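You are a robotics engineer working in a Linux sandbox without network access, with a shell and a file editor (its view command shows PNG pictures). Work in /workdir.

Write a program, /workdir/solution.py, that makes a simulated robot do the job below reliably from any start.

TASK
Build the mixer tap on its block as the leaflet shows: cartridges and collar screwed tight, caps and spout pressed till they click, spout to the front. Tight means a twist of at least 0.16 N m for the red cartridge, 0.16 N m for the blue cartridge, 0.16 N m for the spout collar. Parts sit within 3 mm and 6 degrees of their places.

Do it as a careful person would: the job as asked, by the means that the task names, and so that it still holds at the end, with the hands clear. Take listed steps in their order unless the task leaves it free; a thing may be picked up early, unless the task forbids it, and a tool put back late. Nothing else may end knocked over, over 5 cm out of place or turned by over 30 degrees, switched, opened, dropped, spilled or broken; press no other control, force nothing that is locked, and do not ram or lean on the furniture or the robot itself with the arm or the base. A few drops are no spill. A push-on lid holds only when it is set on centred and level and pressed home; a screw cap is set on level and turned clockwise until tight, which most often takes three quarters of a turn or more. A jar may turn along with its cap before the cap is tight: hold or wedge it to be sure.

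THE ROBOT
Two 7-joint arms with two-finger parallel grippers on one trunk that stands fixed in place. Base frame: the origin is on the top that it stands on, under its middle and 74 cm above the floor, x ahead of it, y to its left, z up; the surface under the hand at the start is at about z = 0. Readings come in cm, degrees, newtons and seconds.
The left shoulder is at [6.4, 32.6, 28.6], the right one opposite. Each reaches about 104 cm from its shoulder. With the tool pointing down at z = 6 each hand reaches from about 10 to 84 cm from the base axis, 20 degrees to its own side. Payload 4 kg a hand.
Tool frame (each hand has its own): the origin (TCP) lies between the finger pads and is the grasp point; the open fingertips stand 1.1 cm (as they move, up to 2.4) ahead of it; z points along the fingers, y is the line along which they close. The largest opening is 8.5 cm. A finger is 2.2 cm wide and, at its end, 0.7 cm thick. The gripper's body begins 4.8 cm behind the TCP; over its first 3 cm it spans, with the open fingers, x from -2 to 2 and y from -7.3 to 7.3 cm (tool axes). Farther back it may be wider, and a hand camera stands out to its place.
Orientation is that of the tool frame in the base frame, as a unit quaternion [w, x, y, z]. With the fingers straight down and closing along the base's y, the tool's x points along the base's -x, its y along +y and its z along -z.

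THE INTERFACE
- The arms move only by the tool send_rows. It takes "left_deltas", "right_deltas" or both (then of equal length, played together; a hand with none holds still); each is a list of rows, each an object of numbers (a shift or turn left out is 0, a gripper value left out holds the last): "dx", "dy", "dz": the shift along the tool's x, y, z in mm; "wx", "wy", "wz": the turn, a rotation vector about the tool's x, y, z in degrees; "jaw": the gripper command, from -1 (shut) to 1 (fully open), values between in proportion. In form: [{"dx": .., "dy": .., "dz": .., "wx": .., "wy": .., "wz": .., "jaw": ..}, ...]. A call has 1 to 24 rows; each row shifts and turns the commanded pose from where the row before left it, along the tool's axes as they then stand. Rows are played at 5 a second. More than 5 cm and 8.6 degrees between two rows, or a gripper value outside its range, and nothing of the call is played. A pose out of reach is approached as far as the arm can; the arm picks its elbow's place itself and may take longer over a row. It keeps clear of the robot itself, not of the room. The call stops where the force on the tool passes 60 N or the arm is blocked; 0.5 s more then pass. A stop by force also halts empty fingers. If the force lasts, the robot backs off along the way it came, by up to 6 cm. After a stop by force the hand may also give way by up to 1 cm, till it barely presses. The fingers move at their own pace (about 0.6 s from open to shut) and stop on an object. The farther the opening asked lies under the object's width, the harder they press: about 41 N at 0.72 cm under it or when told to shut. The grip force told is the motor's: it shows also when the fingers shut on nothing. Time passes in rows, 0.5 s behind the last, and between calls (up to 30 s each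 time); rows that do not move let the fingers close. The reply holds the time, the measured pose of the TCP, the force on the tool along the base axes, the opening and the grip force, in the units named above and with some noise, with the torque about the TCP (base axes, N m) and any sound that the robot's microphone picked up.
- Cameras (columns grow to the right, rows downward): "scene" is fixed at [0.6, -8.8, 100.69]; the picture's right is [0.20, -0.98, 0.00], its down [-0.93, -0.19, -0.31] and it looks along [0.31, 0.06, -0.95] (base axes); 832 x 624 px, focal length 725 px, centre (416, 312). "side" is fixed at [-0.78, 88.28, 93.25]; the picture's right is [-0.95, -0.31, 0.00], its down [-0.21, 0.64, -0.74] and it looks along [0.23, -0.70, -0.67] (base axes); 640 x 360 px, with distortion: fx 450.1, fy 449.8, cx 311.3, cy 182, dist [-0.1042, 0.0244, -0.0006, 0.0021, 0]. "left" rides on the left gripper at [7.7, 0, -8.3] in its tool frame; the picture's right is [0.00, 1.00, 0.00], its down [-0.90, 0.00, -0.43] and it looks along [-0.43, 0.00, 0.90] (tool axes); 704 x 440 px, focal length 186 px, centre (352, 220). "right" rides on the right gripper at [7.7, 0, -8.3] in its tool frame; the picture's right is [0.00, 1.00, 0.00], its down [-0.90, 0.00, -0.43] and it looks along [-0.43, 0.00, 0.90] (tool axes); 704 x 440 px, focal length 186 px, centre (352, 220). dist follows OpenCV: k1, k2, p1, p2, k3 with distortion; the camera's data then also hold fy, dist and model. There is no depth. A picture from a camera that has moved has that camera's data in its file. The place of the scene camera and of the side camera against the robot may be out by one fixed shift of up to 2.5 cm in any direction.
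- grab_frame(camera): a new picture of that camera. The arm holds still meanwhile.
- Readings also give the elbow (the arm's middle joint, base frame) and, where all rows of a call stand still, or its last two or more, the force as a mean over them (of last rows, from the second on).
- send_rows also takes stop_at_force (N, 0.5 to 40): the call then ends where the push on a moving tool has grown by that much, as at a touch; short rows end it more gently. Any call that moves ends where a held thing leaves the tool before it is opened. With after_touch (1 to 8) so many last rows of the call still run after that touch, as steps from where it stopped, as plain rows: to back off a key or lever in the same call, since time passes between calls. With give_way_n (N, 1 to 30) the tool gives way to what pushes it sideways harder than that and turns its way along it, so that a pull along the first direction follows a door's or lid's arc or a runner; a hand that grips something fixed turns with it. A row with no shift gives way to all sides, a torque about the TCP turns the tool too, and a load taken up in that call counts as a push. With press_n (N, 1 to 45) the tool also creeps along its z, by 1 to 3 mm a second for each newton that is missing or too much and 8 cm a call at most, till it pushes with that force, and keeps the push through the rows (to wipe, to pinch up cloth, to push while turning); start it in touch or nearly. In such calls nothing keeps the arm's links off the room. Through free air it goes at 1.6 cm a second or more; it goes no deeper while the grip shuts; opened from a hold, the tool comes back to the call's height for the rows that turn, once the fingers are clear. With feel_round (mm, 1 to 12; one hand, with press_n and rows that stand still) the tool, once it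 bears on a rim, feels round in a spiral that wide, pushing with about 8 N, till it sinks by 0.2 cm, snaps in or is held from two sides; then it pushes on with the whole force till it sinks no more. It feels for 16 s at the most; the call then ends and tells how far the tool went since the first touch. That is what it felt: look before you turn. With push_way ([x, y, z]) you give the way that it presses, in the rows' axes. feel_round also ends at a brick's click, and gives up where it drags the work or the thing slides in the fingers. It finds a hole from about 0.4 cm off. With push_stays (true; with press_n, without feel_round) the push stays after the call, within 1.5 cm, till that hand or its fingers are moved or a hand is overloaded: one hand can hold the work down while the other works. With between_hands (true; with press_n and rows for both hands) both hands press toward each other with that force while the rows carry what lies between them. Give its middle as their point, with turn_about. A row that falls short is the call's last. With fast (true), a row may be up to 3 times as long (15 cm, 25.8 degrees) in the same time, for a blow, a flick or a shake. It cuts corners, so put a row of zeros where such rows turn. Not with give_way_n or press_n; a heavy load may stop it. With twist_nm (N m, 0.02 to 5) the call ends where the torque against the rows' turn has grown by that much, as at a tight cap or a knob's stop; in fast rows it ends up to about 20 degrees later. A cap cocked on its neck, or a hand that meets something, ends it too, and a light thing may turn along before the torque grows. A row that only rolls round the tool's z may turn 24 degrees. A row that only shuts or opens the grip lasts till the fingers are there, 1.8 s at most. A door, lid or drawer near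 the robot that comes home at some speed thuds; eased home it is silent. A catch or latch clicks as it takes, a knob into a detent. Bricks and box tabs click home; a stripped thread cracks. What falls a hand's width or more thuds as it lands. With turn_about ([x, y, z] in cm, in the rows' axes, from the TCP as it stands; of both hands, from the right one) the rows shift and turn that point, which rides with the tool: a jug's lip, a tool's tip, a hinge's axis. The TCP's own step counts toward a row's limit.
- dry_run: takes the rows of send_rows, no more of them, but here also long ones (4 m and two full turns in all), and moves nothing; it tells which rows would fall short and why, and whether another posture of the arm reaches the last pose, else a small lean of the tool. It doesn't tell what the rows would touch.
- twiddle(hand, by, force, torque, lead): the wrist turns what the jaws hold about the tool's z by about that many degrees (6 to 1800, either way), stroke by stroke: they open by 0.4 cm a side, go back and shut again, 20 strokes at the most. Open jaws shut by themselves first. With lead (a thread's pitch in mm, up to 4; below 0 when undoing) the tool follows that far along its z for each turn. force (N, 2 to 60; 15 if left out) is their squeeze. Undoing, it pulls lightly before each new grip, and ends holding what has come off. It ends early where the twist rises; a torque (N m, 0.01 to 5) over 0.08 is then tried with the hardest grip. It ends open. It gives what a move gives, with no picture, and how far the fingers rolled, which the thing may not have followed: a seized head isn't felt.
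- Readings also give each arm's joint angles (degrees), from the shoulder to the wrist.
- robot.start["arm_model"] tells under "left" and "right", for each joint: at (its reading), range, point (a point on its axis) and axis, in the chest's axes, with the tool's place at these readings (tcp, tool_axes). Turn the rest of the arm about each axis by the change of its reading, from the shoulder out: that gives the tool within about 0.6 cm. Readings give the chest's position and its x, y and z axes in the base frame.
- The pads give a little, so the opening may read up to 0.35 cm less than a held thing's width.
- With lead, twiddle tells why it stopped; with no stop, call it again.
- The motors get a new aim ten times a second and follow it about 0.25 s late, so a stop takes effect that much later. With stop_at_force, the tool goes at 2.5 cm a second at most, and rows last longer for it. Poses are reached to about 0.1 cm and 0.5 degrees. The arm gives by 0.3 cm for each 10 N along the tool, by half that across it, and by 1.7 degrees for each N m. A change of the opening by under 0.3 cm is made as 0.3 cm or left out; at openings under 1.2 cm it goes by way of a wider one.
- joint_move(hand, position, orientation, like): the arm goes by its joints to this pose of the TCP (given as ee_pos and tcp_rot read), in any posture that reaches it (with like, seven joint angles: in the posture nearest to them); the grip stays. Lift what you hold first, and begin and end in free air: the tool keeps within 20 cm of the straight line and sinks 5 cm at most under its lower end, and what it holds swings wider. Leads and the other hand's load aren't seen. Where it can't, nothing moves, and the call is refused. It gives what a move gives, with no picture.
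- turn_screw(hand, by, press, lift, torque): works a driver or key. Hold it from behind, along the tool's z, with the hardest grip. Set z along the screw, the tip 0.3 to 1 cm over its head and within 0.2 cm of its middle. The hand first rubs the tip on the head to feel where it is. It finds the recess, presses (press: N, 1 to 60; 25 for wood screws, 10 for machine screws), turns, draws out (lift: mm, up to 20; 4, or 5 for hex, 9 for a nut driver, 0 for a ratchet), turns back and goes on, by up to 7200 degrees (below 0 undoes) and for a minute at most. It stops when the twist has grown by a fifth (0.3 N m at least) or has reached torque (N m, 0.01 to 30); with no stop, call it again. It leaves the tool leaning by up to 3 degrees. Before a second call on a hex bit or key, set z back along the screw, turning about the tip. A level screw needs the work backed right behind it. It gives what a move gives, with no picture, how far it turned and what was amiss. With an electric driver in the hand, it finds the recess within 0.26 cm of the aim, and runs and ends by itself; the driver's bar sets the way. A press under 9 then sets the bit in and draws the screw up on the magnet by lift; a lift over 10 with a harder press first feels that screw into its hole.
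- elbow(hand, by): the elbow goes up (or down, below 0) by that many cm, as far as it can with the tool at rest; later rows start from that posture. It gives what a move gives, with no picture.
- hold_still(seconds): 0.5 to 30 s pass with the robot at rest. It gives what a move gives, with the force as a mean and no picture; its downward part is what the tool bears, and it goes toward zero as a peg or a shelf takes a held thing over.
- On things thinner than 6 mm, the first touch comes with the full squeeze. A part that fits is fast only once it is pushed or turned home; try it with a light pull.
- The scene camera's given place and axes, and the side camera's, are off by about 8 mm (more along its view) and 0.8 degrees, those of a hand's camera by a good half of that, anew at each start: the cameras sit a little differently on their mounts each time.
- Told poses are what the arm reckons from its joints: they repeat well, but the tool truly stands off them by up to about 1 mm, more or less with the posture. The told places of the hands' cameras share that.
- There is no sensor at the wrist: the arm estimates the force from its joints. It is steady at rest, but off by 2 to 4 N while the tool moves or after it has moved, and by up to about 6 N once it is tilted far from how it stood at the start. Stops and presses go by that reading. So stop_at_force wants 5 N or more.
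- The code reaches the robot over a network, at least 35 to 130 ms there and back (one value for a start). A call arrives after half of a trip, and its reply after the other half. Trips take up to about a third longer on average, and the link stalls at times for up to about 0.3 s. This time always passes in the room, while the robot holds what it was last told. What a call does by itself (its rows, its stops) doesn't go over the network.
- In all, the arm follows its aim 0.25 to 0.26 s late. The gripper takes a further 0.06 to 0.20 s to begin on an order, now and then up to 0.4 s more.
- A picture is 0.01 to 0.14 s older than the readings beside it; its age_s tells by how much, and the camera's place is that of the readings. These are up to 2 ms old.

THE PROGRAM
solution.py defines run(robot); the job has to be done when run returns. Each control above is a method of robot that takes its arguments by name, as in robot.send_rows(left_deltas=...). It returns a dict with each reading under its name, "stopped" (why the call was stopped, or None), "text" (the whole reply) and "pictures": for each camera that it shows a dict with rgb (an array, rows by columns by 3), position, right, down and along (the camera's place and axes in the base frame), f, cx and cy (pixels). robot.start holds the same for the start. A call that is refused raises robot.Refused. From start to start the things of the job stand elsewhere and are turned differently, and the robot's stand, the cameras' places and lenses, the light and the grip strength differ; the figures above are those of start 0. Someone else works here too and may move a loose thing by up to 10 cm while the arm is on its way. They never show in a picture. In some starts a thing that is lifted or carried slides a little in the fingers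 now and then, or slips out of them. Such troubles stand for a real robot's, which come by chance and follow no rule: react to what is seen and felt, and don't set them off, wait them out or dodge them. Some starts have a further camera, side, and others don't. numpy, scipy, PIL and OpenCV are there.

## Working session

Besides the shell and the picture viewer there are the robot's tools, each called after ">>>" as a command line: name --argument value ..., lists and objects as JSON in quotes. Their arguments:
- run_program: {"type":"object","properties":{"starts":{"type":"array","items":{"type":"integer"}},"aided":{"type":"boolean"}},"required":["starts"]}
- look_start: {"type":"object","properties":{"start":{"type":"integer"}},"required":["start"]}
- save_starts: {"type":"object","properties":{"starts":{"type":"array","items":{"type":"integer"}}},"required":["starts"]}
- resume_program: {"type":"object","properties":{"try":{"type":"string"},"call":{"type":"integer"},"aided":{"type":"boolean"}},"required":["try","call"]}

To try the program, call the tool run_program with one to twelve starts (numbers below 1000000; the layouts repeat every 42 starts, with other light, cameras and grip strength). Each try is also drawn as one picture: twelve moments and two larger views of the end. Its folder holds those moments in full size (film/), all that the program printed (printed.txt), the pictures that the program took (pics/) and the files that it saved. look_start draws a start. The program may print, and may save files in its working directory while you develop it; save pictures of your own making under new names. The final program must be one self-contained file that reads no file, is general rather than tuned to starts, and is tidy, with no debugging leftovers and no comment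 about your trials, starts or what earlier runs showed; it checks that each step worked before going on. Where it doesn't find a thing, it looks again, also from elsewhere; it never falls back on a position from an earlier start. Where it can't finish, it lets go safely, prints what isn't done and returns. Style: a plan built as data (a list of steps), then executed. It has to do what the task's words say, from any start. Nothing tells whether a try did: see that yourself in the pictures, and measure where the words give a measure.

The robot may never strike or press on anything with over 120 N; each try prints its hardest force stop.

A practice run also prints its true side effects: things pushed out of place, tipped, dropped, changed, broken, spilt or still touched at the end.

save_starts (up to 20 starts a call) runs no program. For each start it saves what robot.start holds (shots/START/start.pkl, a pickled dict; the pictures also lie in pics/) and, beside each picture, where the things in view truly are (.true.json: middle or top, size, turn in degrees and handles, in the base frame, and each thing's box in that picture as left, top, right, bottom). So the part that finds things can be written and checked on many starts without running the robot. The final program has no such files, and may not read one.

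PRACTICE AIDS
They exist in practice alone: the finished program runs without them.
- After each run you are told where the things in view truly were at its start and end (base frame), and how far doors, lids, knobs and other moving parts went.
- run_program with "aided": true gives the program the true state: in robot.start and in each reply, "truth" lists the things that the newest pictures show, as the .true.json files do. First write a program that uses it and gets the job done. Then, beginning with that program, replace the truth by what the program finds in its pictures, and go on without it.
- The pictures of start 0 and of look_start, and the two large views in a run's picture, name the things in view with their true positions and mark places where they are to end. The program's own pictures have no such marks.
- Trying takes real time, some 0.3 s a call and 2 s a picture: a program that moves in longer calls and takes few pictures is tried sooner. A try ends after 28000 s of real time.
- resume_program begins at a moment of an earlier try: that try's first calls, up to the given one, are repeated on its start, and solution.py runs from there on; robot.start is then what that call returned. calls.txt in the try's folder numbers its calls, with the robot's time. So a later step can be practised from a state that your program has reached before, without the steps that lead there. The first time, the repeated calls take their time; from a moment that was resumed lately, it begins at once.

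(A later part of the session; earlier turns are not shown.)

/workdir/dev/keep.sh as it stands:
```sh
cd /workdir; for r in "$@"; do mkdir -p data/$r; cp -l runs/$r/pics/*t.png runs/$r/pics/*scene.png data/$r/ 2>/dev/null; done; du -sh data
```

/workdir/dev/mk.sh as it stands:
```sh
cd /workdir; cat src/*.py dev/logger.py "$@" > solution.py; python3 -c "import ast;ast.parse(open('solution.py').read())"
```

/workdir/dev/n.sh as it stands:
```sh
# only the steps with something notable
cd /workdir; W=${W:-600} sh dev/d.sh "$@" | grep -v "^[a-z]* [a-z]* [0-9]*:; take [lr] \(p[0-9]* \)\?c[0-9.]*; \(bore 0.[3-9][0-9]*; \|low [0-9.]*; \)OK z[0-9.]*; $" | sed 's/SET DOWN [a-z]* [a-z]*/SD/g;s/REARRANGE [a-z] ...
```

>>> run_program --starts '[13,19,24,25]' --aided true

```text
start 13: the program ran to its end; ended at 2013 s after 1025 calls; force stops 0; side effects: none; picture: runs/040_start13/film.png
truly, at the start (base frame, cm): mixer body middle [25.5, -5.9, 3.6], turned 146.0 degrees; inlet filter middle [17.6, 16.6, 1.6], turned -32.0 degrees; valve seal middle [26.0, 23.9, 1.5], turned -86.0 degrees; chrome shroud middle [34.5, 21.7, 3.8], turned 175.0 degrees; cross handle middle [42.0, 22.8, 1.9], turned 27.0 degrees; inlet filter middle [23.1, -38.5, 1.6], turned -101.0 degrees; valve seal middle [42.9, -22.8, 0.5], turned -141.0 degrees; chrome shroud middle [32.4, -38.2, 3.8], turned -70.0 degrees; cross handle middle [46.1, -37.7, 1.9], turned -6.0 degrees; spout seal middle [34.2, 34.0, 1.5], turned 41.0 degrees; spout bush middle [41.9, 16.2, 1.8], turned -68.0 degrees; red cartridge middle [27.7, 19.5, 4.0], turned 92.0 degrees; red index cap middle [20.3, 27.8, 1.7], turned 133.0 degrees; blue cartridge middle [31.5, -32.1, 4.0], turned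 91.0 degrees; blue index cap middle [24.2, -43.3, 1.7], turned 91.0 degrees; spout collar middle [41.9, 30.0, 2.0], turned 92.0 degrees
truly, at the end (base frame, cm): mixer body middle [25.4, -6.0, 3.6], turned 146.0 degrees; inlet filter middle [32.8, -11.0, 4.6], turned -34.0 degrees; chrome shroud middle [18.1, -0.9, 6.8], turned 131.0 degrees; cross handle middle [32.9, -11.0, 10.5], turned -34.0 degrees; inlet filter middle [18.0, -0.9, 4.6], turned 1.0 degrees; valve seal middle [18.0, -0.9, 5.7], turned 11.0 degrees; chrome shroud middle [32.9, -11.0, 6.8], turned -26.0 degrees; cross handle middle [18.0, -0.9, 10.5], turned 56.0 degrees; spout seal middle [25.4, -5.9, 4.5], turned -20.0 degrees; spout bush middle [25.5, -6.0, 5.8], turned -102.0 degrees; red cartridge middle [32.9, -11.0, 9.3], turned 139.0 degrees; red index cap middle [32.9, -11.0, 12.1], turned 91.0 degrees; blue cartridge middle [18.0, -0.9, 9.3], turned -73.0 degrees; blue index cap middle [18.0, -0.9, 12.1], turned -83.0 degrees; spout collar middle [25.4, -6.0, 6.4], turned 128.0 degrees; swan-neck spout middle [28.3, -1.8, 13.8], turned 145.0 degrees
inlet filter (red socket): the inlet filter is not where it was seen; trying again
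valve seal (blue socket): the valve seal does not go into the bore; trying again
spout (spout socket): dropped; trying again
spout (spout socket): there is no way to take the spout; trying again
The tap is built.

start 19: the program ran to its end; ended at 2090 s after 1083 calls; force stops 0; side effects: none; picture: runs/040_start19/film.png
truly, at the start (base frame, cm): mixer body middle [25.5, -17.1, 3.6], turned 6.0 degrees; inlet filter middle [17.6, 10.8, 0.6], turned 145.0 degrees; valve seal middle [46.9, 7.5, 0.9], turned 176.0 degrees; chrome shroud middle [36.3, 27.4, 3.8], turned 50.0 degrees; cross handle middle [44.8, 14.0, 1.9], turned -170.0 degrees; inlet filter middle [21.0, -33.4, 1.6], turned 85.0 degrees; valve seal middle [37.7, -30.6, 1.0], turned 11.0 degrees; chrome shroud middle [30.7, -45.9, 3.8], turned -90.0 degrees; cross handle middle [43.7, -39.2, 1.9], turned 49.0 degrees; spout seal middle [47.8, 28.1, 1.2], turned 70.0 degrees; spout bush middle [43.5, 28.6, 1.3], turned -114.0 degrees; red cartridge middle [31.0, 12.6, 4.0], turned 90.0 degrees; red index cap middle [21.5, 22.5, 1.7], turned 151.0 degrees; blue cartridge middle [30.8, -35.4, 4.0], turned 90.0 degrees; blue index cap middle [23.2, -46.4, 1.7], turned 90.0 degrees; spout collar middle [45.5, 22.5, 2.0], turned 90.0 degrees
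truly, at the end (base frame, cm): mixer body middle [25.5, -17.1, 3.6], turned 6.0 degrees; valve seal middle [34.5, -16.1, 5.7], turned -140.0 degrees; chrome shroud middle [16.6, -18.2, 6.8], turned -18.0 degrees; cross handle middle [16.6, -18.1, 10.5], turned -173.0 degrees; inlet filter middle [34.4, -16.1, 4.6], turned 113.0 degrees; valve seal middle [16.6, -18.1, 5.7], turned -79.0 degrees; chrome shroud middle [34.4, -16.2, 6.8], turned -25.0 degrees; cross handle middle [34.5, -16.2, 10.5], turned 95.0 degrees; spout bush middle [25.6, -17.2, 5.8], turned -69.0 degrees; red cartridge middle [16.6, -18.1, 9.3], turned -170.0 degrees; red index cap middle [16.6, -18.1, 12.1], turned 135.0 degrees; blue cartridge middle [34.5, -16.1, 9.3], turned -161.0 degrees; blue index cap middle [34.5, -16.1, 12.1], turned -73.0 degrees; spout collar middle [25.5, -17.1, 6.4], turned 176.0 degrees; swan-neck spout middle [26.1, -22.1, 13.8], turned 7.0 degrees; dishcloth middle [13.7, 64.0, 0.3], its own corners [[-1.7, 79.9, 0.3], [-2.1, 49.7, 0.5], [28.3, 48.7, 0.3], [28.6, 79.0, 0.3]], 100% lying open
valve seal (red socket): the valve seal is not where it was seen; trying again
valve seal (blue socket): the valve seal does not go into the bore; trying again
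spout bush (spout socket): the spout bush has slid in the fingers; trying again
spout (spout socket): dropped; trying again
spout (spout socket): the fingers did not shut on the spout; trying again
The tap is built.

start 24: the program ran to its end; ended at 1676 s after 904 calls; force stops 0; side effects: none; picture: runs/040_start24/film.png
truly, at the start (base frame, cm): mixer body middle [33.7, -9.1, 3.6], turned -12.0 degrees; inlet filter middle [25.3, 13.0, 1.6], turned 137.0 degrees; valve seal middle [32.5, 33.1, 1.0], turned 81.0 degrees; chrome shroud middle [31.1, 24.3, 3.8], turned -173.0 degrees; cross handle middle [23.4, 19.9, 1.9], turned -68.0 degrees; inlet filter middle [24.8, -26.1, 0.6], turned -31.0 degrees; valve seal middle [34.7, -26.0, 0.5], turned 172.0 degrees; chrome shroud middle [31.1, -40.7, 3.8], turned 97.0 degrees; cross handle middle [51.4, -32.2, 1.9], turned 61.0 degrees; spout seal middle [47.6, 23.5, 1.5], turned -82.0 degrees; spout bush middle [39.2, 23.0, 1.8], turned 141.0 degrees; red cartridge middle [32.1, 17.3, 4.0], turned 95.0 degrees; red index cap middle [21.8, 28.7, 1.7], turned -63.0 degrees; blue cartridge middle [35.5, -33.1, 4.0], turned 101.0 degrees; blue index cap middle [30.3, -45.4, 1.7], turned 101.0 degrees; spout collar middle [46.0, 30.3, 2.0], turned -100.0 degrees
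truly, at the end (base frame, cm): mixer body middle [33.7, -9.1, 3.6], turned -12.0 degrees; inlet filter middle [42.6, -10.9, 4.6], turned 126.0 degrees; chrome shroud middle [42.6, -10.9, 6.8], turned 155.0 degrees; cross handle middle [42.5, -11.0, 10.5], turned -102.0 degrees; inlet filter middle [25.0, -7.2, 4.6], turned -12.0 degrees; valve seal middle [25.0, -7.3, 5.7], turned -148.0 degrees; chrome shroud middle [24.9, -7.3, 6.8], turned 176.0 degrees; cross handle middle [24.9, -7.3, 10.5], turned 78.0 degrees; spout seal middle [33.7, -9.1, 4.5], turned -129.0 degrees; spout bush middle [33.8, -9.2, 5.8], turned 100.0 degrees; red cartridge middle [24.9, -7.3, 9.3], turned 139.0 degrees; red index cap middle [24.9, -7.3, 12.1], turned -86.0 degrees; blue cartridge middle [42.6, -10.9, 9.3], turned -149.0 degrees; blue index cap middle [42.6, -10.9, 12.1], turned 160.0 degrees; spout collar middle [33.7, -9.1, 6.4], turned -41.0 degrees; swan-neck spout middle [32.8, -14.0, 13.8], turned -11.0 degrees
spout (spout socket): dropped; trying again
The tap is built.

start 25: the program ran to its end; ended at 1745 s after 876 calls; force stops 0; side effects: mixer spout on the floor; picture: runs/040_start25/film.png
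truly, at the start (base frame, cm): mixer body middle [26.0, -10.9, 3.6], turned 135.0 degrees; inlet filter middle [31.9, 19.9, 1.6], turned -144.0 degrees; valve seal middle [16.8, 18.3, 0.5], turned -113.0 degrees; chrome shroud middle [44.7, 17.6, 3.8], turned -110.0 degrees; cross handle middle [36.9, 14.3, 1.9], turned 13.0 degrees; inlet filter middle [50.6, -35.5, 1.6], turned -65.0 degrees; valve seal middle [54.2, -44.4, 0.5], turned 107.0 degrees; chrome shroud middle [26.8, -36.2, 3.8], turned 88.0 degrees; cross handle middle [43.9, -34.4, 1.9], turned 113.0 degrees; spout seal middle [27.3, 26.2, 1.5], turned 106.0 degrees; spout bush middle [27.0, 7.5, 1.2], turned 0.0 degrees; red cartridge middle [29.6, 14.0, 4.0], turned 95.0 degrees; red index cap middle [21.1, 24.2, 1.7], turned 95.0 degrees; blue cartridge middle [33.1, -35.2, 4.0], turned 90.0 degrees; blue index cap middle [25.7, -46.2, 1.7], turned 90.0 degrees; spout collar middle [44.7, 25.8, 2.0], turned 122.0 degrees
truly, at the end (base frame, cm): mixer body middle [26.0, -10.9, 3.6], turned 135.0 degrees; chrome shroud middle [19.6, -4.6, 6.8], turned -160.0 degrees; cross handle middle [19.7, -4.6, 10.5], turned -44.0 degrees; inlet filter middle [19.7, -4.6, 4.6], turned 13.0 degrees; valve seal middle [32.4, -17.2, 5.7], turned 160.0 degrees; chrome shroud middle [32.4, -17.2, 6.8], turned -82.0 degrees; cross handle middle [32.4, -17.3, 10.5], turned 135.0 degrees; spout seal middle [26.0, -10.9, 4.5], turned 67.0 degrees; spout bush middle [26.1, -10.9, 5.8], turned -150.0 degrees; red cartridge middle [32.4, -17.3, 9.3], turned 145.0 degrees; red index cap middle [32.4, -17.3, 12.1], turned 49.0 degrees; blue cartridge middle [19.7, -4.6, 9.3], turned -104.0 degrees; blue index cap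 middle [19.7, -4.6, 12.1], turned -175.0 degrees; spout collar middle [26.0, -10.9, 6.4], turned -158.0 degrees; swan-neck spout middle [-9.2, -154.4, -73.0], turned -26.0 degrees; dishcloth middle [7.5, 63.6, 0.3], its own corners [[-9.4, 77.9, 0.3], [-6.8, 47.8, 0.5], [23.5, 49.7, 0.3], [21.0, 79.9, 0.3]], 100% lying open
spout collar (spout socket): the spout collar has slipped; trying again
spout (spout socket): dropped; trying again
GIVEN UP spout (spout socket) the spout is not to be seen
The tap is built.
```

```bash
cd /workdir; sh dev/keep.sh 040_start13 040_start19 040_start24 040_start25; W=800 sh dev/n.sh 040_start13 040_start19 040_start24 040_start25 | sed 's/EXTRA(/X(/g; s/REFUSED joint_move[^;]*;[^;]*;/REF;/g' | cut -c1-600 | head -50
```

```text
3.3G	data
== 040_start13
SURVEYED spout [ 46.79 -43.35 1. ] 1.43 -179 15s; 
filter red 149:; take r p20 c1.6; !! the inlet filter is not where it was seen; 
filter blue 239:; LOOK AROUND [ 23.09 -38.51 1.6 ]; take r p10 c1.5; bore 0.49; OK z4.6; 
seal blue 396:; take r c0.2; sock [ 0.04 -0.03] 0.56; touch -0.12; !! the valve seal does not go into the bore; 
seal blue 451:; SD; take l c0.1; bore 0.4; OK z5.7; 
cap blue 1187:; RE cap; take r p10 c0.5; SD cap; take l c0.2; low 11.56; OK z12.1; 
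spout spout 1538:; spout [ 46.62 -43.48 1. ] 0.0 -180.1 1.2; take r c0.1; 833 r send_ t 1576.9 [42.19, -22.16, 27.28] F [0.6, -2.3, 2.8] Tz -0.06 o 3.33 0 heard: thud, thud; !! DROPPED [ 42.19 -22.16 27.27]; !! dropped; 
spout spout 1578:; LOOK AROUND [ 42.19 -22.16 27.27]; spout [ 65.81 -61.98 0.21] 89.2 41.4 1.09; REARRANGE spout; !! there is no way to take the spout; 
spout spout 1731:; spout [ 65.72 -61.99 0.72] 90.1 41.3 0.84; REARRANGE spout; take r t90 p10 c2.9; SET DOWN spout; spout [ 46.77 -43.21 1. ] 0.0 -180.1 1.14; take r c0.7; low 5.16; ; END t 2012.8 cpu 259; 
== 040_start19
SURVEYED spout [ 45.69 -47.09 1. ] 1.6 180 31s; 
filter red 146:; take l c0.6; in hand agree 0.24; bore 0.48; OK z4.6; 
seal red 299:; RE; take l t89 p29 c2.3; SD; take l c0.2; !! the valve seal is not where it was seen; 
seal red 384:; RE; take r t39 p39 c0.8; SD; 235 REF; take r p10 c1.0; sock [-0.01 -0.05] 0.57; bore 0.41; OK z5.7; 
seal blue 509:; take r c0.1; touch -0.13; !! the valve seal does not go into the bore; 
seal blue 545:; SD; take l c0.1; bore 0.49; OK z5.7; 
handle red 1084:; take l c0.1; in hand agree 0.19; low 9.58; OK z10.5; 
cap blue 1265:; RE cap; take r p10 c0.5; SD cap; take l c0.3; HAND [0.0, -0.14, -0.02, 0.0]; low 11.56; OK z12.1; 
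seal spout 1374:; stock 723 sea*1.2 OFF(e0.71 tilt 0/43); RE; take l t43 p43 c2.1; SD; take l c0.2; HAND [-0.16, 0.09, 0.01, 0.0]; bore 0.82; OK z4.5 e0.22; 
bush spout 1471:; RE; take l t30 p30 c0.3; SD; take l c0.4; HAND [-0.07, 0.11, -0.25, 0.0]; !! the spout bush has slid in the fingers; 
bush spout 1550:; SD; take l c0.2; low 6.43; OK z5.8; 
spout spout 1787:; spout [ 45.67 -47.02 1. ] 0.0 179.8 1.22; take r c0.2; 956 r send_ t 1824.1 [42.07, -31.95, 23.52] F [-1.1, -1.3, -0.1] Tz 0.05 o 3.32 0 heard: thud; !! DROPPED [ 42.08 -31.97 23.48]; !! dropped; 
spout spout 1825:; LOOK AROUND [ 42.08 -31.97 23.48]; spout [ 41.13 -26.14 2.41] 92.6 -86.0 0.94; REARRANGE spout; take l t93 p23 c2.8; !! the fingers did not shut on the spout; 
spout spout 1901:; spout [ 41.56 -28.36 1.05] 91.9 -92.2 1.16; REARRANGE spout; take l t92 p12 c3.1; SET DOWN spout; spout [ 45.79 -46.95 1. ] 0.0 51.8 1.26; take r c0.5; low 5.15; ; END t 2090.2 cpu 166; 
== 040_start24
stock 76 MISS(inlet filter) MISS(valve seal) X(inlet filter 1.6 [ 35. -26. 1.]); SURVEYED spout [ 52.53 -41.52 1. ] 1.41 -180 14s; 
filter blue 195:; LOOK AROUND [ 34.77 -26.07 0.6 ]; take l c0.1; bore 0.43; OK z4.6; 
seal blue 316:; RE; take l t41 p41 c0.3; SD; take l c0.2; HAND [0.02, 0.07, -0.14, 1.0]; in bore False 0.27; bore 0.34; OK z5.7; 
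spout spout 1371:; spout [ 52.41 -41.48 1. ] 0.0 -180.1 1.35; take r c0.2; 779 r send_ t 1408.7 [50.84, -31.86, 27.12] F [1.2, -1.5, 1.3] Tz -0.13 o 3.33 0 heard: thud; !! DROPPED [ 50.84 -31.86 27.1 ]; !! dropped; 
spout spout 1409:; LOOK AROUND [ 50.84 -31.86 27.1 ]; spout [ 32.15 -68.88 1.02] 90.5 -13.8 1.14; REARRANGE spout; take r t91 p21 c2.8; SET DOWN spout; 859 REF; spout [ 52.5 -41.5 1. ] 0.0 -176.5 0.93; take r c0.9; low 5.13; ; END t 1676.4 cpu 167; 
== 040_start25
SURVEYED spout [ 48.28 -46.6 1. ] 1.43 -180 12s; 
filter red 137:; take l c0.2; HAND [0.03, 0.06, -0.14, 0.0]; bore 0.46; OK z4.6; 
handle red 911:; take r c0.2; in hand agree 0.24; low 9.62; OK z10.5; 
handle blue 962:; take l c0.1; HAND [-0.05, 0.04, -0.04, 4.0]; low 9.85; OK z10.5; 
collar spout 1325:; take l c0.1; !! the spout collar has slipped; 
collar spout 1354:; LOOK AROUND [44.69 25.8 8.11]; take l c0.2; low 5.86; OK z6.4; 
spout spout 1531:; spout [ 48.16 -46.62 1. ] 0.0 -180.1 1.36; take r c0.2; 802 r send_ t 1570.9 [45.94, -32.31, 27.43] F [0.8, 1.1, -0.9] Tz -0.01 o 3.32 0 heard: thud; 803 r send_ t 1572.2 [45.94, -32.31, 27.42] F [0.8, 1.1, -0.9] Tz -0.01 o 1.05 0 heard: thud, thud, thud; !! DROPPED [ 45.94 -32.31 27.42]; !! dropped; 
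spout spout 1572:; LOOK AROUND [ 45.94 -32.31 27.42]; !! the spout is not to be seen; END t 1744.7 cpu 167; 
```

View /workdir/runs/040_start19/film.png

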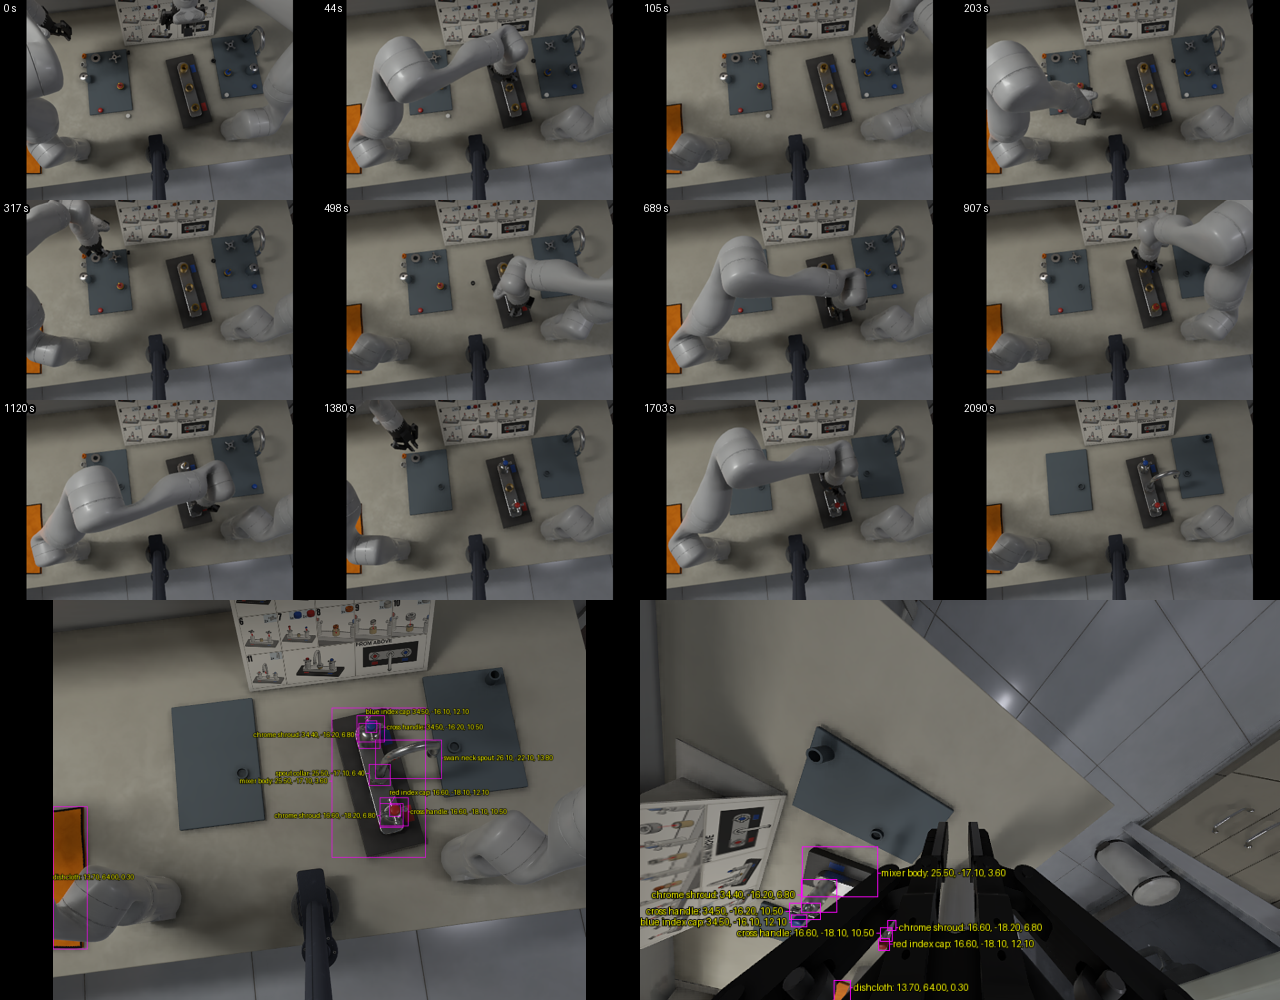

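```bash
cd /workdir && sh dev/mk.sh dev/spy.py
```

```text
(no output)
```

>>> run_program --starts '[26,27,29,30,31,32]' --aided true

```text
start 26: the program ran to its end; ended at 2250 s after 1132 calls; force stops 0; side effects: none; picture: runs/041_start26/film.png
truly, at the start (base frame, cm): mixer body middle [31.4, -12.9, 3.6], turned 6.0 degrees; inlet filter middle [23.7, 28.6, 1.0], turned -34.0 degrees; valve seal middle [43.6, 11.3, 1.5], turned -40.0 degrees; chrome shroud middle [28.9, 31.9, 2.0], turned -3.0 degrees; cross handle middle [38.0, 23.7, 1.9], turned -81.0 degrees; inlet filter middle [31.7, -41.4, 1.6], turned -65.0 degrees; valve seal middle [20.8, -38.5, 1.5], turned -80.0 degrees; chrome shroud middle [9.4, -47.6, 2.1], turned -85.0 degrees; cross handle middle [37.3, -33.4, 1.9], turned 31.0 degrees; spout seal middle [29.3, 18.6, 1.5], turned -61.0 degrees; spout bush middle [21.2, 22.1, 1.3], turned -120.0 degrees; red cartridge middle [31.9, 11.7, 4.0], turned 83.0 degrees; red index cap middle [25.8, 23.5, 1.7], turned 83.0 degrees; blue cartridge middle [25.9, -34.3, 4.0], turned 85.0 degrees; blue index cap middle [18.7, -46.0, 1.7], turned 64.0 degrees; spout collar middle [47.5, 19.7, 2.0], turned 83.0 degrees
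truly, at the end (base frame, cm): mixer body middle [31.4, -12.9, 3.6], turned 6.0 degrees; valve seal middle [40.3, -12.0, 5.7], turned -68.0 degrees; chrome shroud middle [22.4, -13.8, 6.8], turned 62.0 degrees; cross handle middle [40.3, -12.0, 10.5], turned -84.0 degrees; inlet filter middle [22.4, -13.9, 4.6], turned -4.0 degrees; valve seal middle [22.5, -13.9, 5.7], turned -72.0 degrees; chrome shroud middle [40.5, -12.0, 6.8], turned -78.0 degrees; cross handle middle [22.5, -13.9, 10.5], turned 96.0 degrees; spout seal middle [31.4, -13.0, 4.5], turned 16.0 degrees; spout bush middle [31.4, -13.0, 5.8], turned 30.0 degrees; red cartridge middle [22.5, -13.9, 9.3], turned 127.0 degrees; red index cap middle [22.5, -13.9, 12.1], turned 52.0 degrees; blue cartridge middle [40.4, -12.0, 9.3], turned -16.0 degrees; blue index cap middle [40.4, -12.0, 12.1], turned -99.0 degrees; spout collar middle [31.4, -12.9, 6.4], turned 179.0 degrees; swan-neck spout middle [25.3, -20.5, 3.1], turned -80.0 degrees
red index cap (red socket): the red index cap has slipped; trying again
spout seal (spout socket): the spout seal has slipped; trying again
spout seal (spout socket): the spout seal does not go into the bore; trying again
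spout (spout socket): the spout has slipped; trying again
spout (spout socket): the spout has slipped; trying again
Stopped: the spout is not to be seen. Not done: spout (spout socket)

start 27: the program ran to its end; ended at 1563 s after 817 calls; force stops 0; side effects: none; picture: runs/041_start27/film.png
truly, at the start (base frame, cm): mixer body middle [26.4, -7.3, 3.6], turned 164.0 degrees; inlet filter middle [35.1, 30.0, 1.6], turned 81.0 degrees; valve seal middle [21.7, 18.6, 1.5], turned -32.0 degrees; chrome shroud middle [46.7, 19.1, 3.8], turned 60.0 degrees; cross handle middle [38.1, 17.9, 1.9], turned -91.0 degrees; inlet filter middle [18.8, -47.7, 0.9], turned -2.0 degrees; valve seal middle [42.1, -34.4, 1.5], turned 177.0 degrees; chrome shroud middle [28.2, -37.3, 3.8], turned -98.0 degrees; cross handle middle [37.3, -28.6, 1.9], turned -9.0 degrees; spout seal middle [20.5, 33.8, 0.5], turned -109.0 degrees; spout bush middle [46.5, 32.9, 1.3], turned -153.0 degrees; red cartridge middle [30.0, 17.3, 4.0], turned 89.0 degrees; red index cap middle [20.8, 29.0, 1.7], turned 98.0 degrees; blue cartridge middle [28.6, -31.0, 4.0], turned 89.0 degrees; blue index cap middle [21.0, -41.9, 1.7], turned 89.0 degrees; spout collar middle [44.8, 26.9, 2.0], turned 89.0 degrees
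truly, at the end (base frame, cm): mixer body middle [26.4, -7.3, 3.6], turned 164.0 degrees; inlet filter middle [35.0, -9.7, 4.6], turned 28.0 degrees; valve seal middle [17.8, -4.8, 5.7], turned -52.0 degrees; chrome shroud middle [17.6, -4.9, 6.8], turned 4.0 degrees; cross handle middle [35.0, -9.7, 10.5], turned -105.0 degrees; inlet filter middle [17.7, -4.9, 4.6], turned 3.0 degrees; valve seal middle [35.1, -9.8, 5.7], turned -135.0 degrees; chrome shroud middle [35.1, -9.7, 6.8], turned -54.0 degrees; cross handle middle [17.7, -4.8, 10.5], turned 74.0 degrees; spout seal middle [26.4, -7.3, 4.5], turned -158.0 degrees; spout bush middle [26.4, -7.3, 5.8], turned -34.0 degrees; red cartridge middle [35.0, -9.7, 9.3], turned 134.0 degrees; red index cap middle [35.0, -9.7, 12.1], turned 62.0 degrees; blue cartridge middle [17.7, -4.9, 9.3], turned 175.0 degrees; blue index cap middle [17.7, -4.9, 12.1], turned 65.0 degrees; spout collar middle [26.4, -7.3, 6.4], turned 155.0 degrees
The tap is built.

start 29: the program ran to its end; ended at 2519 s after 1313 calls; force stops 0; side effects: none; picture: runs/041_start29/film.png
truly, at the start (base frame, cm): mixer body middle [33.6, -10.1, 3.6], turned -82.0 degrees; inlet filter middle [47.0, 29.8, 1.6], turned 135.0 degrees; valve seal middle [21.1, 18.2, 1.5], turned -101.0 degrees; chrome shroud middle [26.3, 11.1, 3.8], turned -77.0 degrees; cross handle middle [38.0, 12.2, 1.9], turned 92.0 degrees; inlet filter middle [23.4, -48.1, 0.9], turned 92.0 degrees; valve seal middle [22.5, -29.1, 0.5], turned 164.0 degrees; chrome shroud middle [35.2, -43.7, 3.8], turned -88.0 degrees; cross handle middle [49.0, -27.7, 1.6], turned 35.0 degrees; spout seal middle [30.9, 27.5, 1.5], turned -46.0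 degrees; spout bush middle [45.1, 12.9, 1.8], turned -40.0 degrees; red cartridge middle [31.8, 14.8, 4.0], turned 91.0 degrees; red index cap middle [24.7, 24.3, 1.7], turned -19.0 degrees; blue cartridge middle [34.8, -33.2, 4.0], turned 92.0 degrees; blue index cap middle [27.2, -42.6, 1.7], turned 49.0 degrees; spout collar middle [46.6, 21.7, 2.0], turned -75.0 degrees
truly, at the end (base frame, cm): mixer body middle [33.5, -10.1, 3.6], turned -83.0 degrees; inlet filter middle [32.4, -1.3, 4.6], turned 77.0 degrees; valve seal middle [32.4, -1.2, 5.7], turned -114.0 degrees; chrome shroud middle [32.4, -1.2, 6.8], turned -80.0 degrees; cross handle middle [32.4, -1.2, 10.5], turned 97.0 degrees; inlet filter middle [34.7, -19.0, 4.6], turned -24.0 degrees; valve seal middle [34.7, -19.1, 5.7], turned 164.0 degrees; chrome shroud middle [34.7, -19.1, 6.8], turned -37.0 degrees; cross handle middle [34.7, -19.1, 10.5], turned 99.0 degrees; spout seal middle [33.6, -10.2, 4.5], turned -95.0 degrees; spout bush middle [33.6, -10.2, 5.8], turned -72.0 degrees; red cartridge middle [32.4, -1.2, 9.3], turned 129.0 degrees; red index cap middle [32.4, -1.2, 12.1], turned -41.0 degrees; blue cartridge middle [34.7, -19.1, 9.3], turned -179.0 degrees; blue index cap middle [34.7, -19.1, 12.1], turned 96.0 degrees; spout collar middle [33.5, -10.1, 6.4], turned -77.0 degrees
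spout (spout socket): the spout's stem does not find its way in; trying again
spout (spout socket): there is no way to take the spout; trying again
spout (spout socket): the spout has slipped; trying again
spout (spout socket): the spout has slipped; trying again
spout (spout socket): there is no way to take the spout; trying again
spout (spout socket): there is no way to take the spout; trying again
spout (spout socket): there is no way to take the spout; trying again
spout (spout socket): there is no way to take the spout; trying again
spout (spout socket): there is no way to take the spout; trying again
Stopped: there is no way to take the spout. Not done: spout (spout socket)

start 30: the program ran to its end; ended at 1487 s after 794 calls; force stops 0; side effects: none; picture: runs/041_start30/film.png
truly, at the start (base frame, cm): mixer body middle [34.8, -4.1, 3.6], turned -177.0 degrees; inlet filter middle [23.7, 5.6, 1.6], turned -142.0 degrees; valve seal middle [22.3, 24.1, 1.5], turned -41.0 degrees; chrome shroud middle [24.4, 15.4, 3.8], turned -16.0 degrees; cross handle middle [38.6, 11.2, 1.9], turned -86.0 degrees; inlet filter middle [24.7, -33.2, 0.6], turned -145.0 degrees; valve seal middle [39.7, -47.2, 1.5], turned 6.0 degrees; chrome shroud middle [33.3, -53.2, 3.8], turned -100.0 degrees; cross handle middle [51.7, -40.7, 1.7], turned 163.0 degrees; spout seal middle [44.6, 7.4, 1.5], turned -163.0 degrees; spout bush middle [26.5, 26.9, 1.2], turned 179.0 degrees; red cartridge middle [30.6, 9.9, 4.0], turned 94.0 degrees; red index cap middle [22.4, 20.4, 1.7], turned 94.0 degrees; blue cartridge middle [33.0, -40.1, 4.0], turned 96.0 degrees; blue index cap middle [26.7, -51.8, 1.7], turned 96.0 degrees; spout collar middle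 [44.5, 20.8, 2.0], turned 94.0 degrees
truly, at the end (base frame, cm): mixer body middle [34.8, -4.1, 3.6], turned -177.0 degrees; inlet filter middle [43.7, -3.5, 4.6], turned -126.0 degrees; valve seal middle [25.8, -4.6, 5.7], turned -59.0 degrees; chrome shroud middle [25.8, -4.6, 6.8], turned -34.0 degrees; cross handle middle [43.7, -3.5, 10.5], turned -87.0 degrees; inlet filter middle [25.7, -4.6, 4.6], turned -93.0 degrees; valve seal middle [43.8, -3.4, 5.7], turned 91.0 degrees; chrome shroud middle [43.7, -3.5, 6.8], turned -27.0 degrees; cross handle middle [25.8, -4.6, 10.5], turned 94.0 degrees; spout seal middle [34.8, -4.2, 4.5], turned 179.0 degrees; spout bush middle [34.8, -4.1, 5.8], turned 49.0 degrees; red cartridge middle [43.7, -3.5, 9.3], turned 169.0 degrees; red index cap middle [43.7, -3.5, 12.1], turned 57.0 degrees; blue cartridge middle [25.8, -4.6, 9.3], turned -117.0 degrees; blue index cap middle [25.8, -4.6, 12.1], turned -170.0 degrees; spout collar middle [34.8, -4.1, 6.4], turned -174.0 degrees
The tap is built.

start 31: the program ran to its end; ended at 1824 s after 990 calls; force stops 0; side effects: none; picture: runs/041_start31/film.png
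truly, at the start (base frame, cm): mixer body middle [21.6, -15.0, 3.6], turned 172.0 degrees; inlet filter middle [17.9, 26.0, 0.6], turned 83.0 degrees; valve seal middle [22.0, 13.5, 1.5], turned -171.0 degrees; chrome shroud middle [24.1, 29.4, 2.0], turned 9.0 degrees; cross handle middle [36.2, 11.9, 1.9], turned -85.0 degrees; inlet filter middle [21.0, -42.1, 1.0], turned 11.0 degrees; valve seal middle [32.9, -41.5, 1.5], turned -27.0 degrees; chrome shroud middle [31.5, -50.9, 3.8], turned 73.0 degrees; cross handle middle [45.7, -40.9, 1.9], turned -134.0 degrees; spout seal middle [31.5, 18.7, 1.5], turned -136.0 degrees; spout bush middle [45.3, 6.4, 0.8], turned 77.0 degrees; red cartridge middle [28.3, 10.4, 4.0], turned 95.0 degrees; red index cap middle [19.9, 20.7, 1.7], turned 95.0 degrees; blue cartridge middle [32.4, -37.4, 4.0], turned 95.0 degrees; blue index cap middle [25.9, -49.0, 1.7], turned 95.0 degrees; spout collar middle [40.8, 22.6, 2.0], turned 77.0 degrees
truly, at the end (base frame, cm): mixer body middle [21.6, -15.0, 3.6], turned 172.0 degrees; inlet filter middle [30.6, -16.2, 4.6], turned 55.0 degrees; valve seal middle [30.6, -16.3, 5.7], turned 162.0 degrees; chrome shroud middle [12.8, -13.7, 6.8], turned 17.0 degrees; cross handle middle [12.7, -13.7, 10.5], turned -97.0 degrees; inlet filter middle [12.7, -13.7, 4.6], turned 125.0 degrees; valve seal middle [12.8, -13.7, 5.7], turned 53.0 degrees; chrome shroud middle [30.6, -16.3, 6.8], turned 146.0 degrees; cross handle middle [30.5, -16.2, 10.5], turned -96.0 degrees; spout seal middle [21.6, -15.0, 4.5], turned -162.0 degrees; spout bush middle [21.7, -15.0, 5.8], turned 99.0 degrees; red cartridge middle [30.6, -16.2, 9.3], turned 147.0 degrees; red index cap middle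 [30.6, -16.2, 12.1], turned 46.0 degrees; blue cartridge middle [12.7, -13.7, 9.3], turned -121.0 degrees; blue index cap middle [12.7, -13.7, 12.1], turned -153.0 degrees; spout collar middle [21.6, -15.0, 6.4], turned 159.0 degrees
valve seal (blue socket): the valve seal does not go into the bore; trying again
Stopped: the spout has not clicked. Not done: spout (spout socket)

start 32: the program ran to its end; ended at 1648 s after 872 calls; force stops 0; side effects: none; picture: runs/041_start32/film.png
truly, at the start (base frame, cm): mixer body middle [27.3, -14.4, 3.6], turned 48.0 degrees; inlet filter middle [20.5, 14.2, 0.9], turned 87.0 degrees; valve seal middle [26.6, 6.6, 0.5], turned 92.0 degrees; chrome shroud middle [37.0, 19.6, 3.8], turned 5.0 degrees; cross handle middle [41.2, 12.3, 1.9], turned -91.0 degrees; inlet filter middle [33.6, -42.1, 1.6], turned -73.0 degrees; valve seal middle [50.0, -32.7, 0.5], turned 29.0 degrees; chrome shroud middle [28.8, -50.0, 3.8], turned -78.0 degrees; cross handle middle [41.4, -41.9, 1.9], turned -69.0 degrees; spout seal middle [52.0, 15.9, 1.1], turned 88.0 degrees; spout bush middle [41.2, 27.4, 1.3], turned -138.0 degrees; red cartridge middle [33.2, 11.6, 4.0], turned 89.0 degrees; red index cap middle [27.1, 24.0, 1.7], turned -19.0 degrees; blue cartridge middle [31.3, -36.8, 4.0], turned 88.0 degrees; blue index cap middle [23.3, -47.4, 1.7], turned 88.0 degrees; spout collar middle [47.8, 21.4, 2.0], turned 89.0 degrees
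truly, at the end (base frame, cm): mixer body middle [27.3, -14.4, 3.6], turned 48.0 degrees; inlet filter middle [33.3, -7.8, 4.6], turned 47.0 degrees; valve seal middle [33.3, -7.8, 5.7], turned 87.0 degrees; chrome shroud middle [21.3, -21.1, 6.8], turned -47.0 degrees; cross handle middle [21.3, -21.1, 10.5], turned -132.0 degrees; inlet filter middle [21.3, -21.2, 4.6], turned -42.0 degrees; valve seal middle [21.2, -21.1, 5.7], turned -151.0 degrees; chrome shroud middle [33.4, -7.7, 6.8], turned 1.0 degrees; cross handle middle [33.3, -7.7, 10.5], turned 48.0 degrees; spout seal middle [27.2, -14.4, 4.5], turned -144.0 degrees; spout bush middle [27.2, -14.4, 5.8], turned -73.0 degrees; red cartridge middle [21.3, -21.1, 9.3], turned 149.0 degrees; red index cap middle [21.3, -21.1, 12.1], turned -51.0 degrees; blue cartridge middle [33.3, -7.7, 9.3], turned -141.0 degrees; blue index cap middle [33.3, -7.7, 12.1], turned -64.0 degrees; spout collar middle [27.3, -14.4, 6.4], turned 47.0 degrees
Stopped: the spout has not clicked. Not done: spout (spout socket)
```

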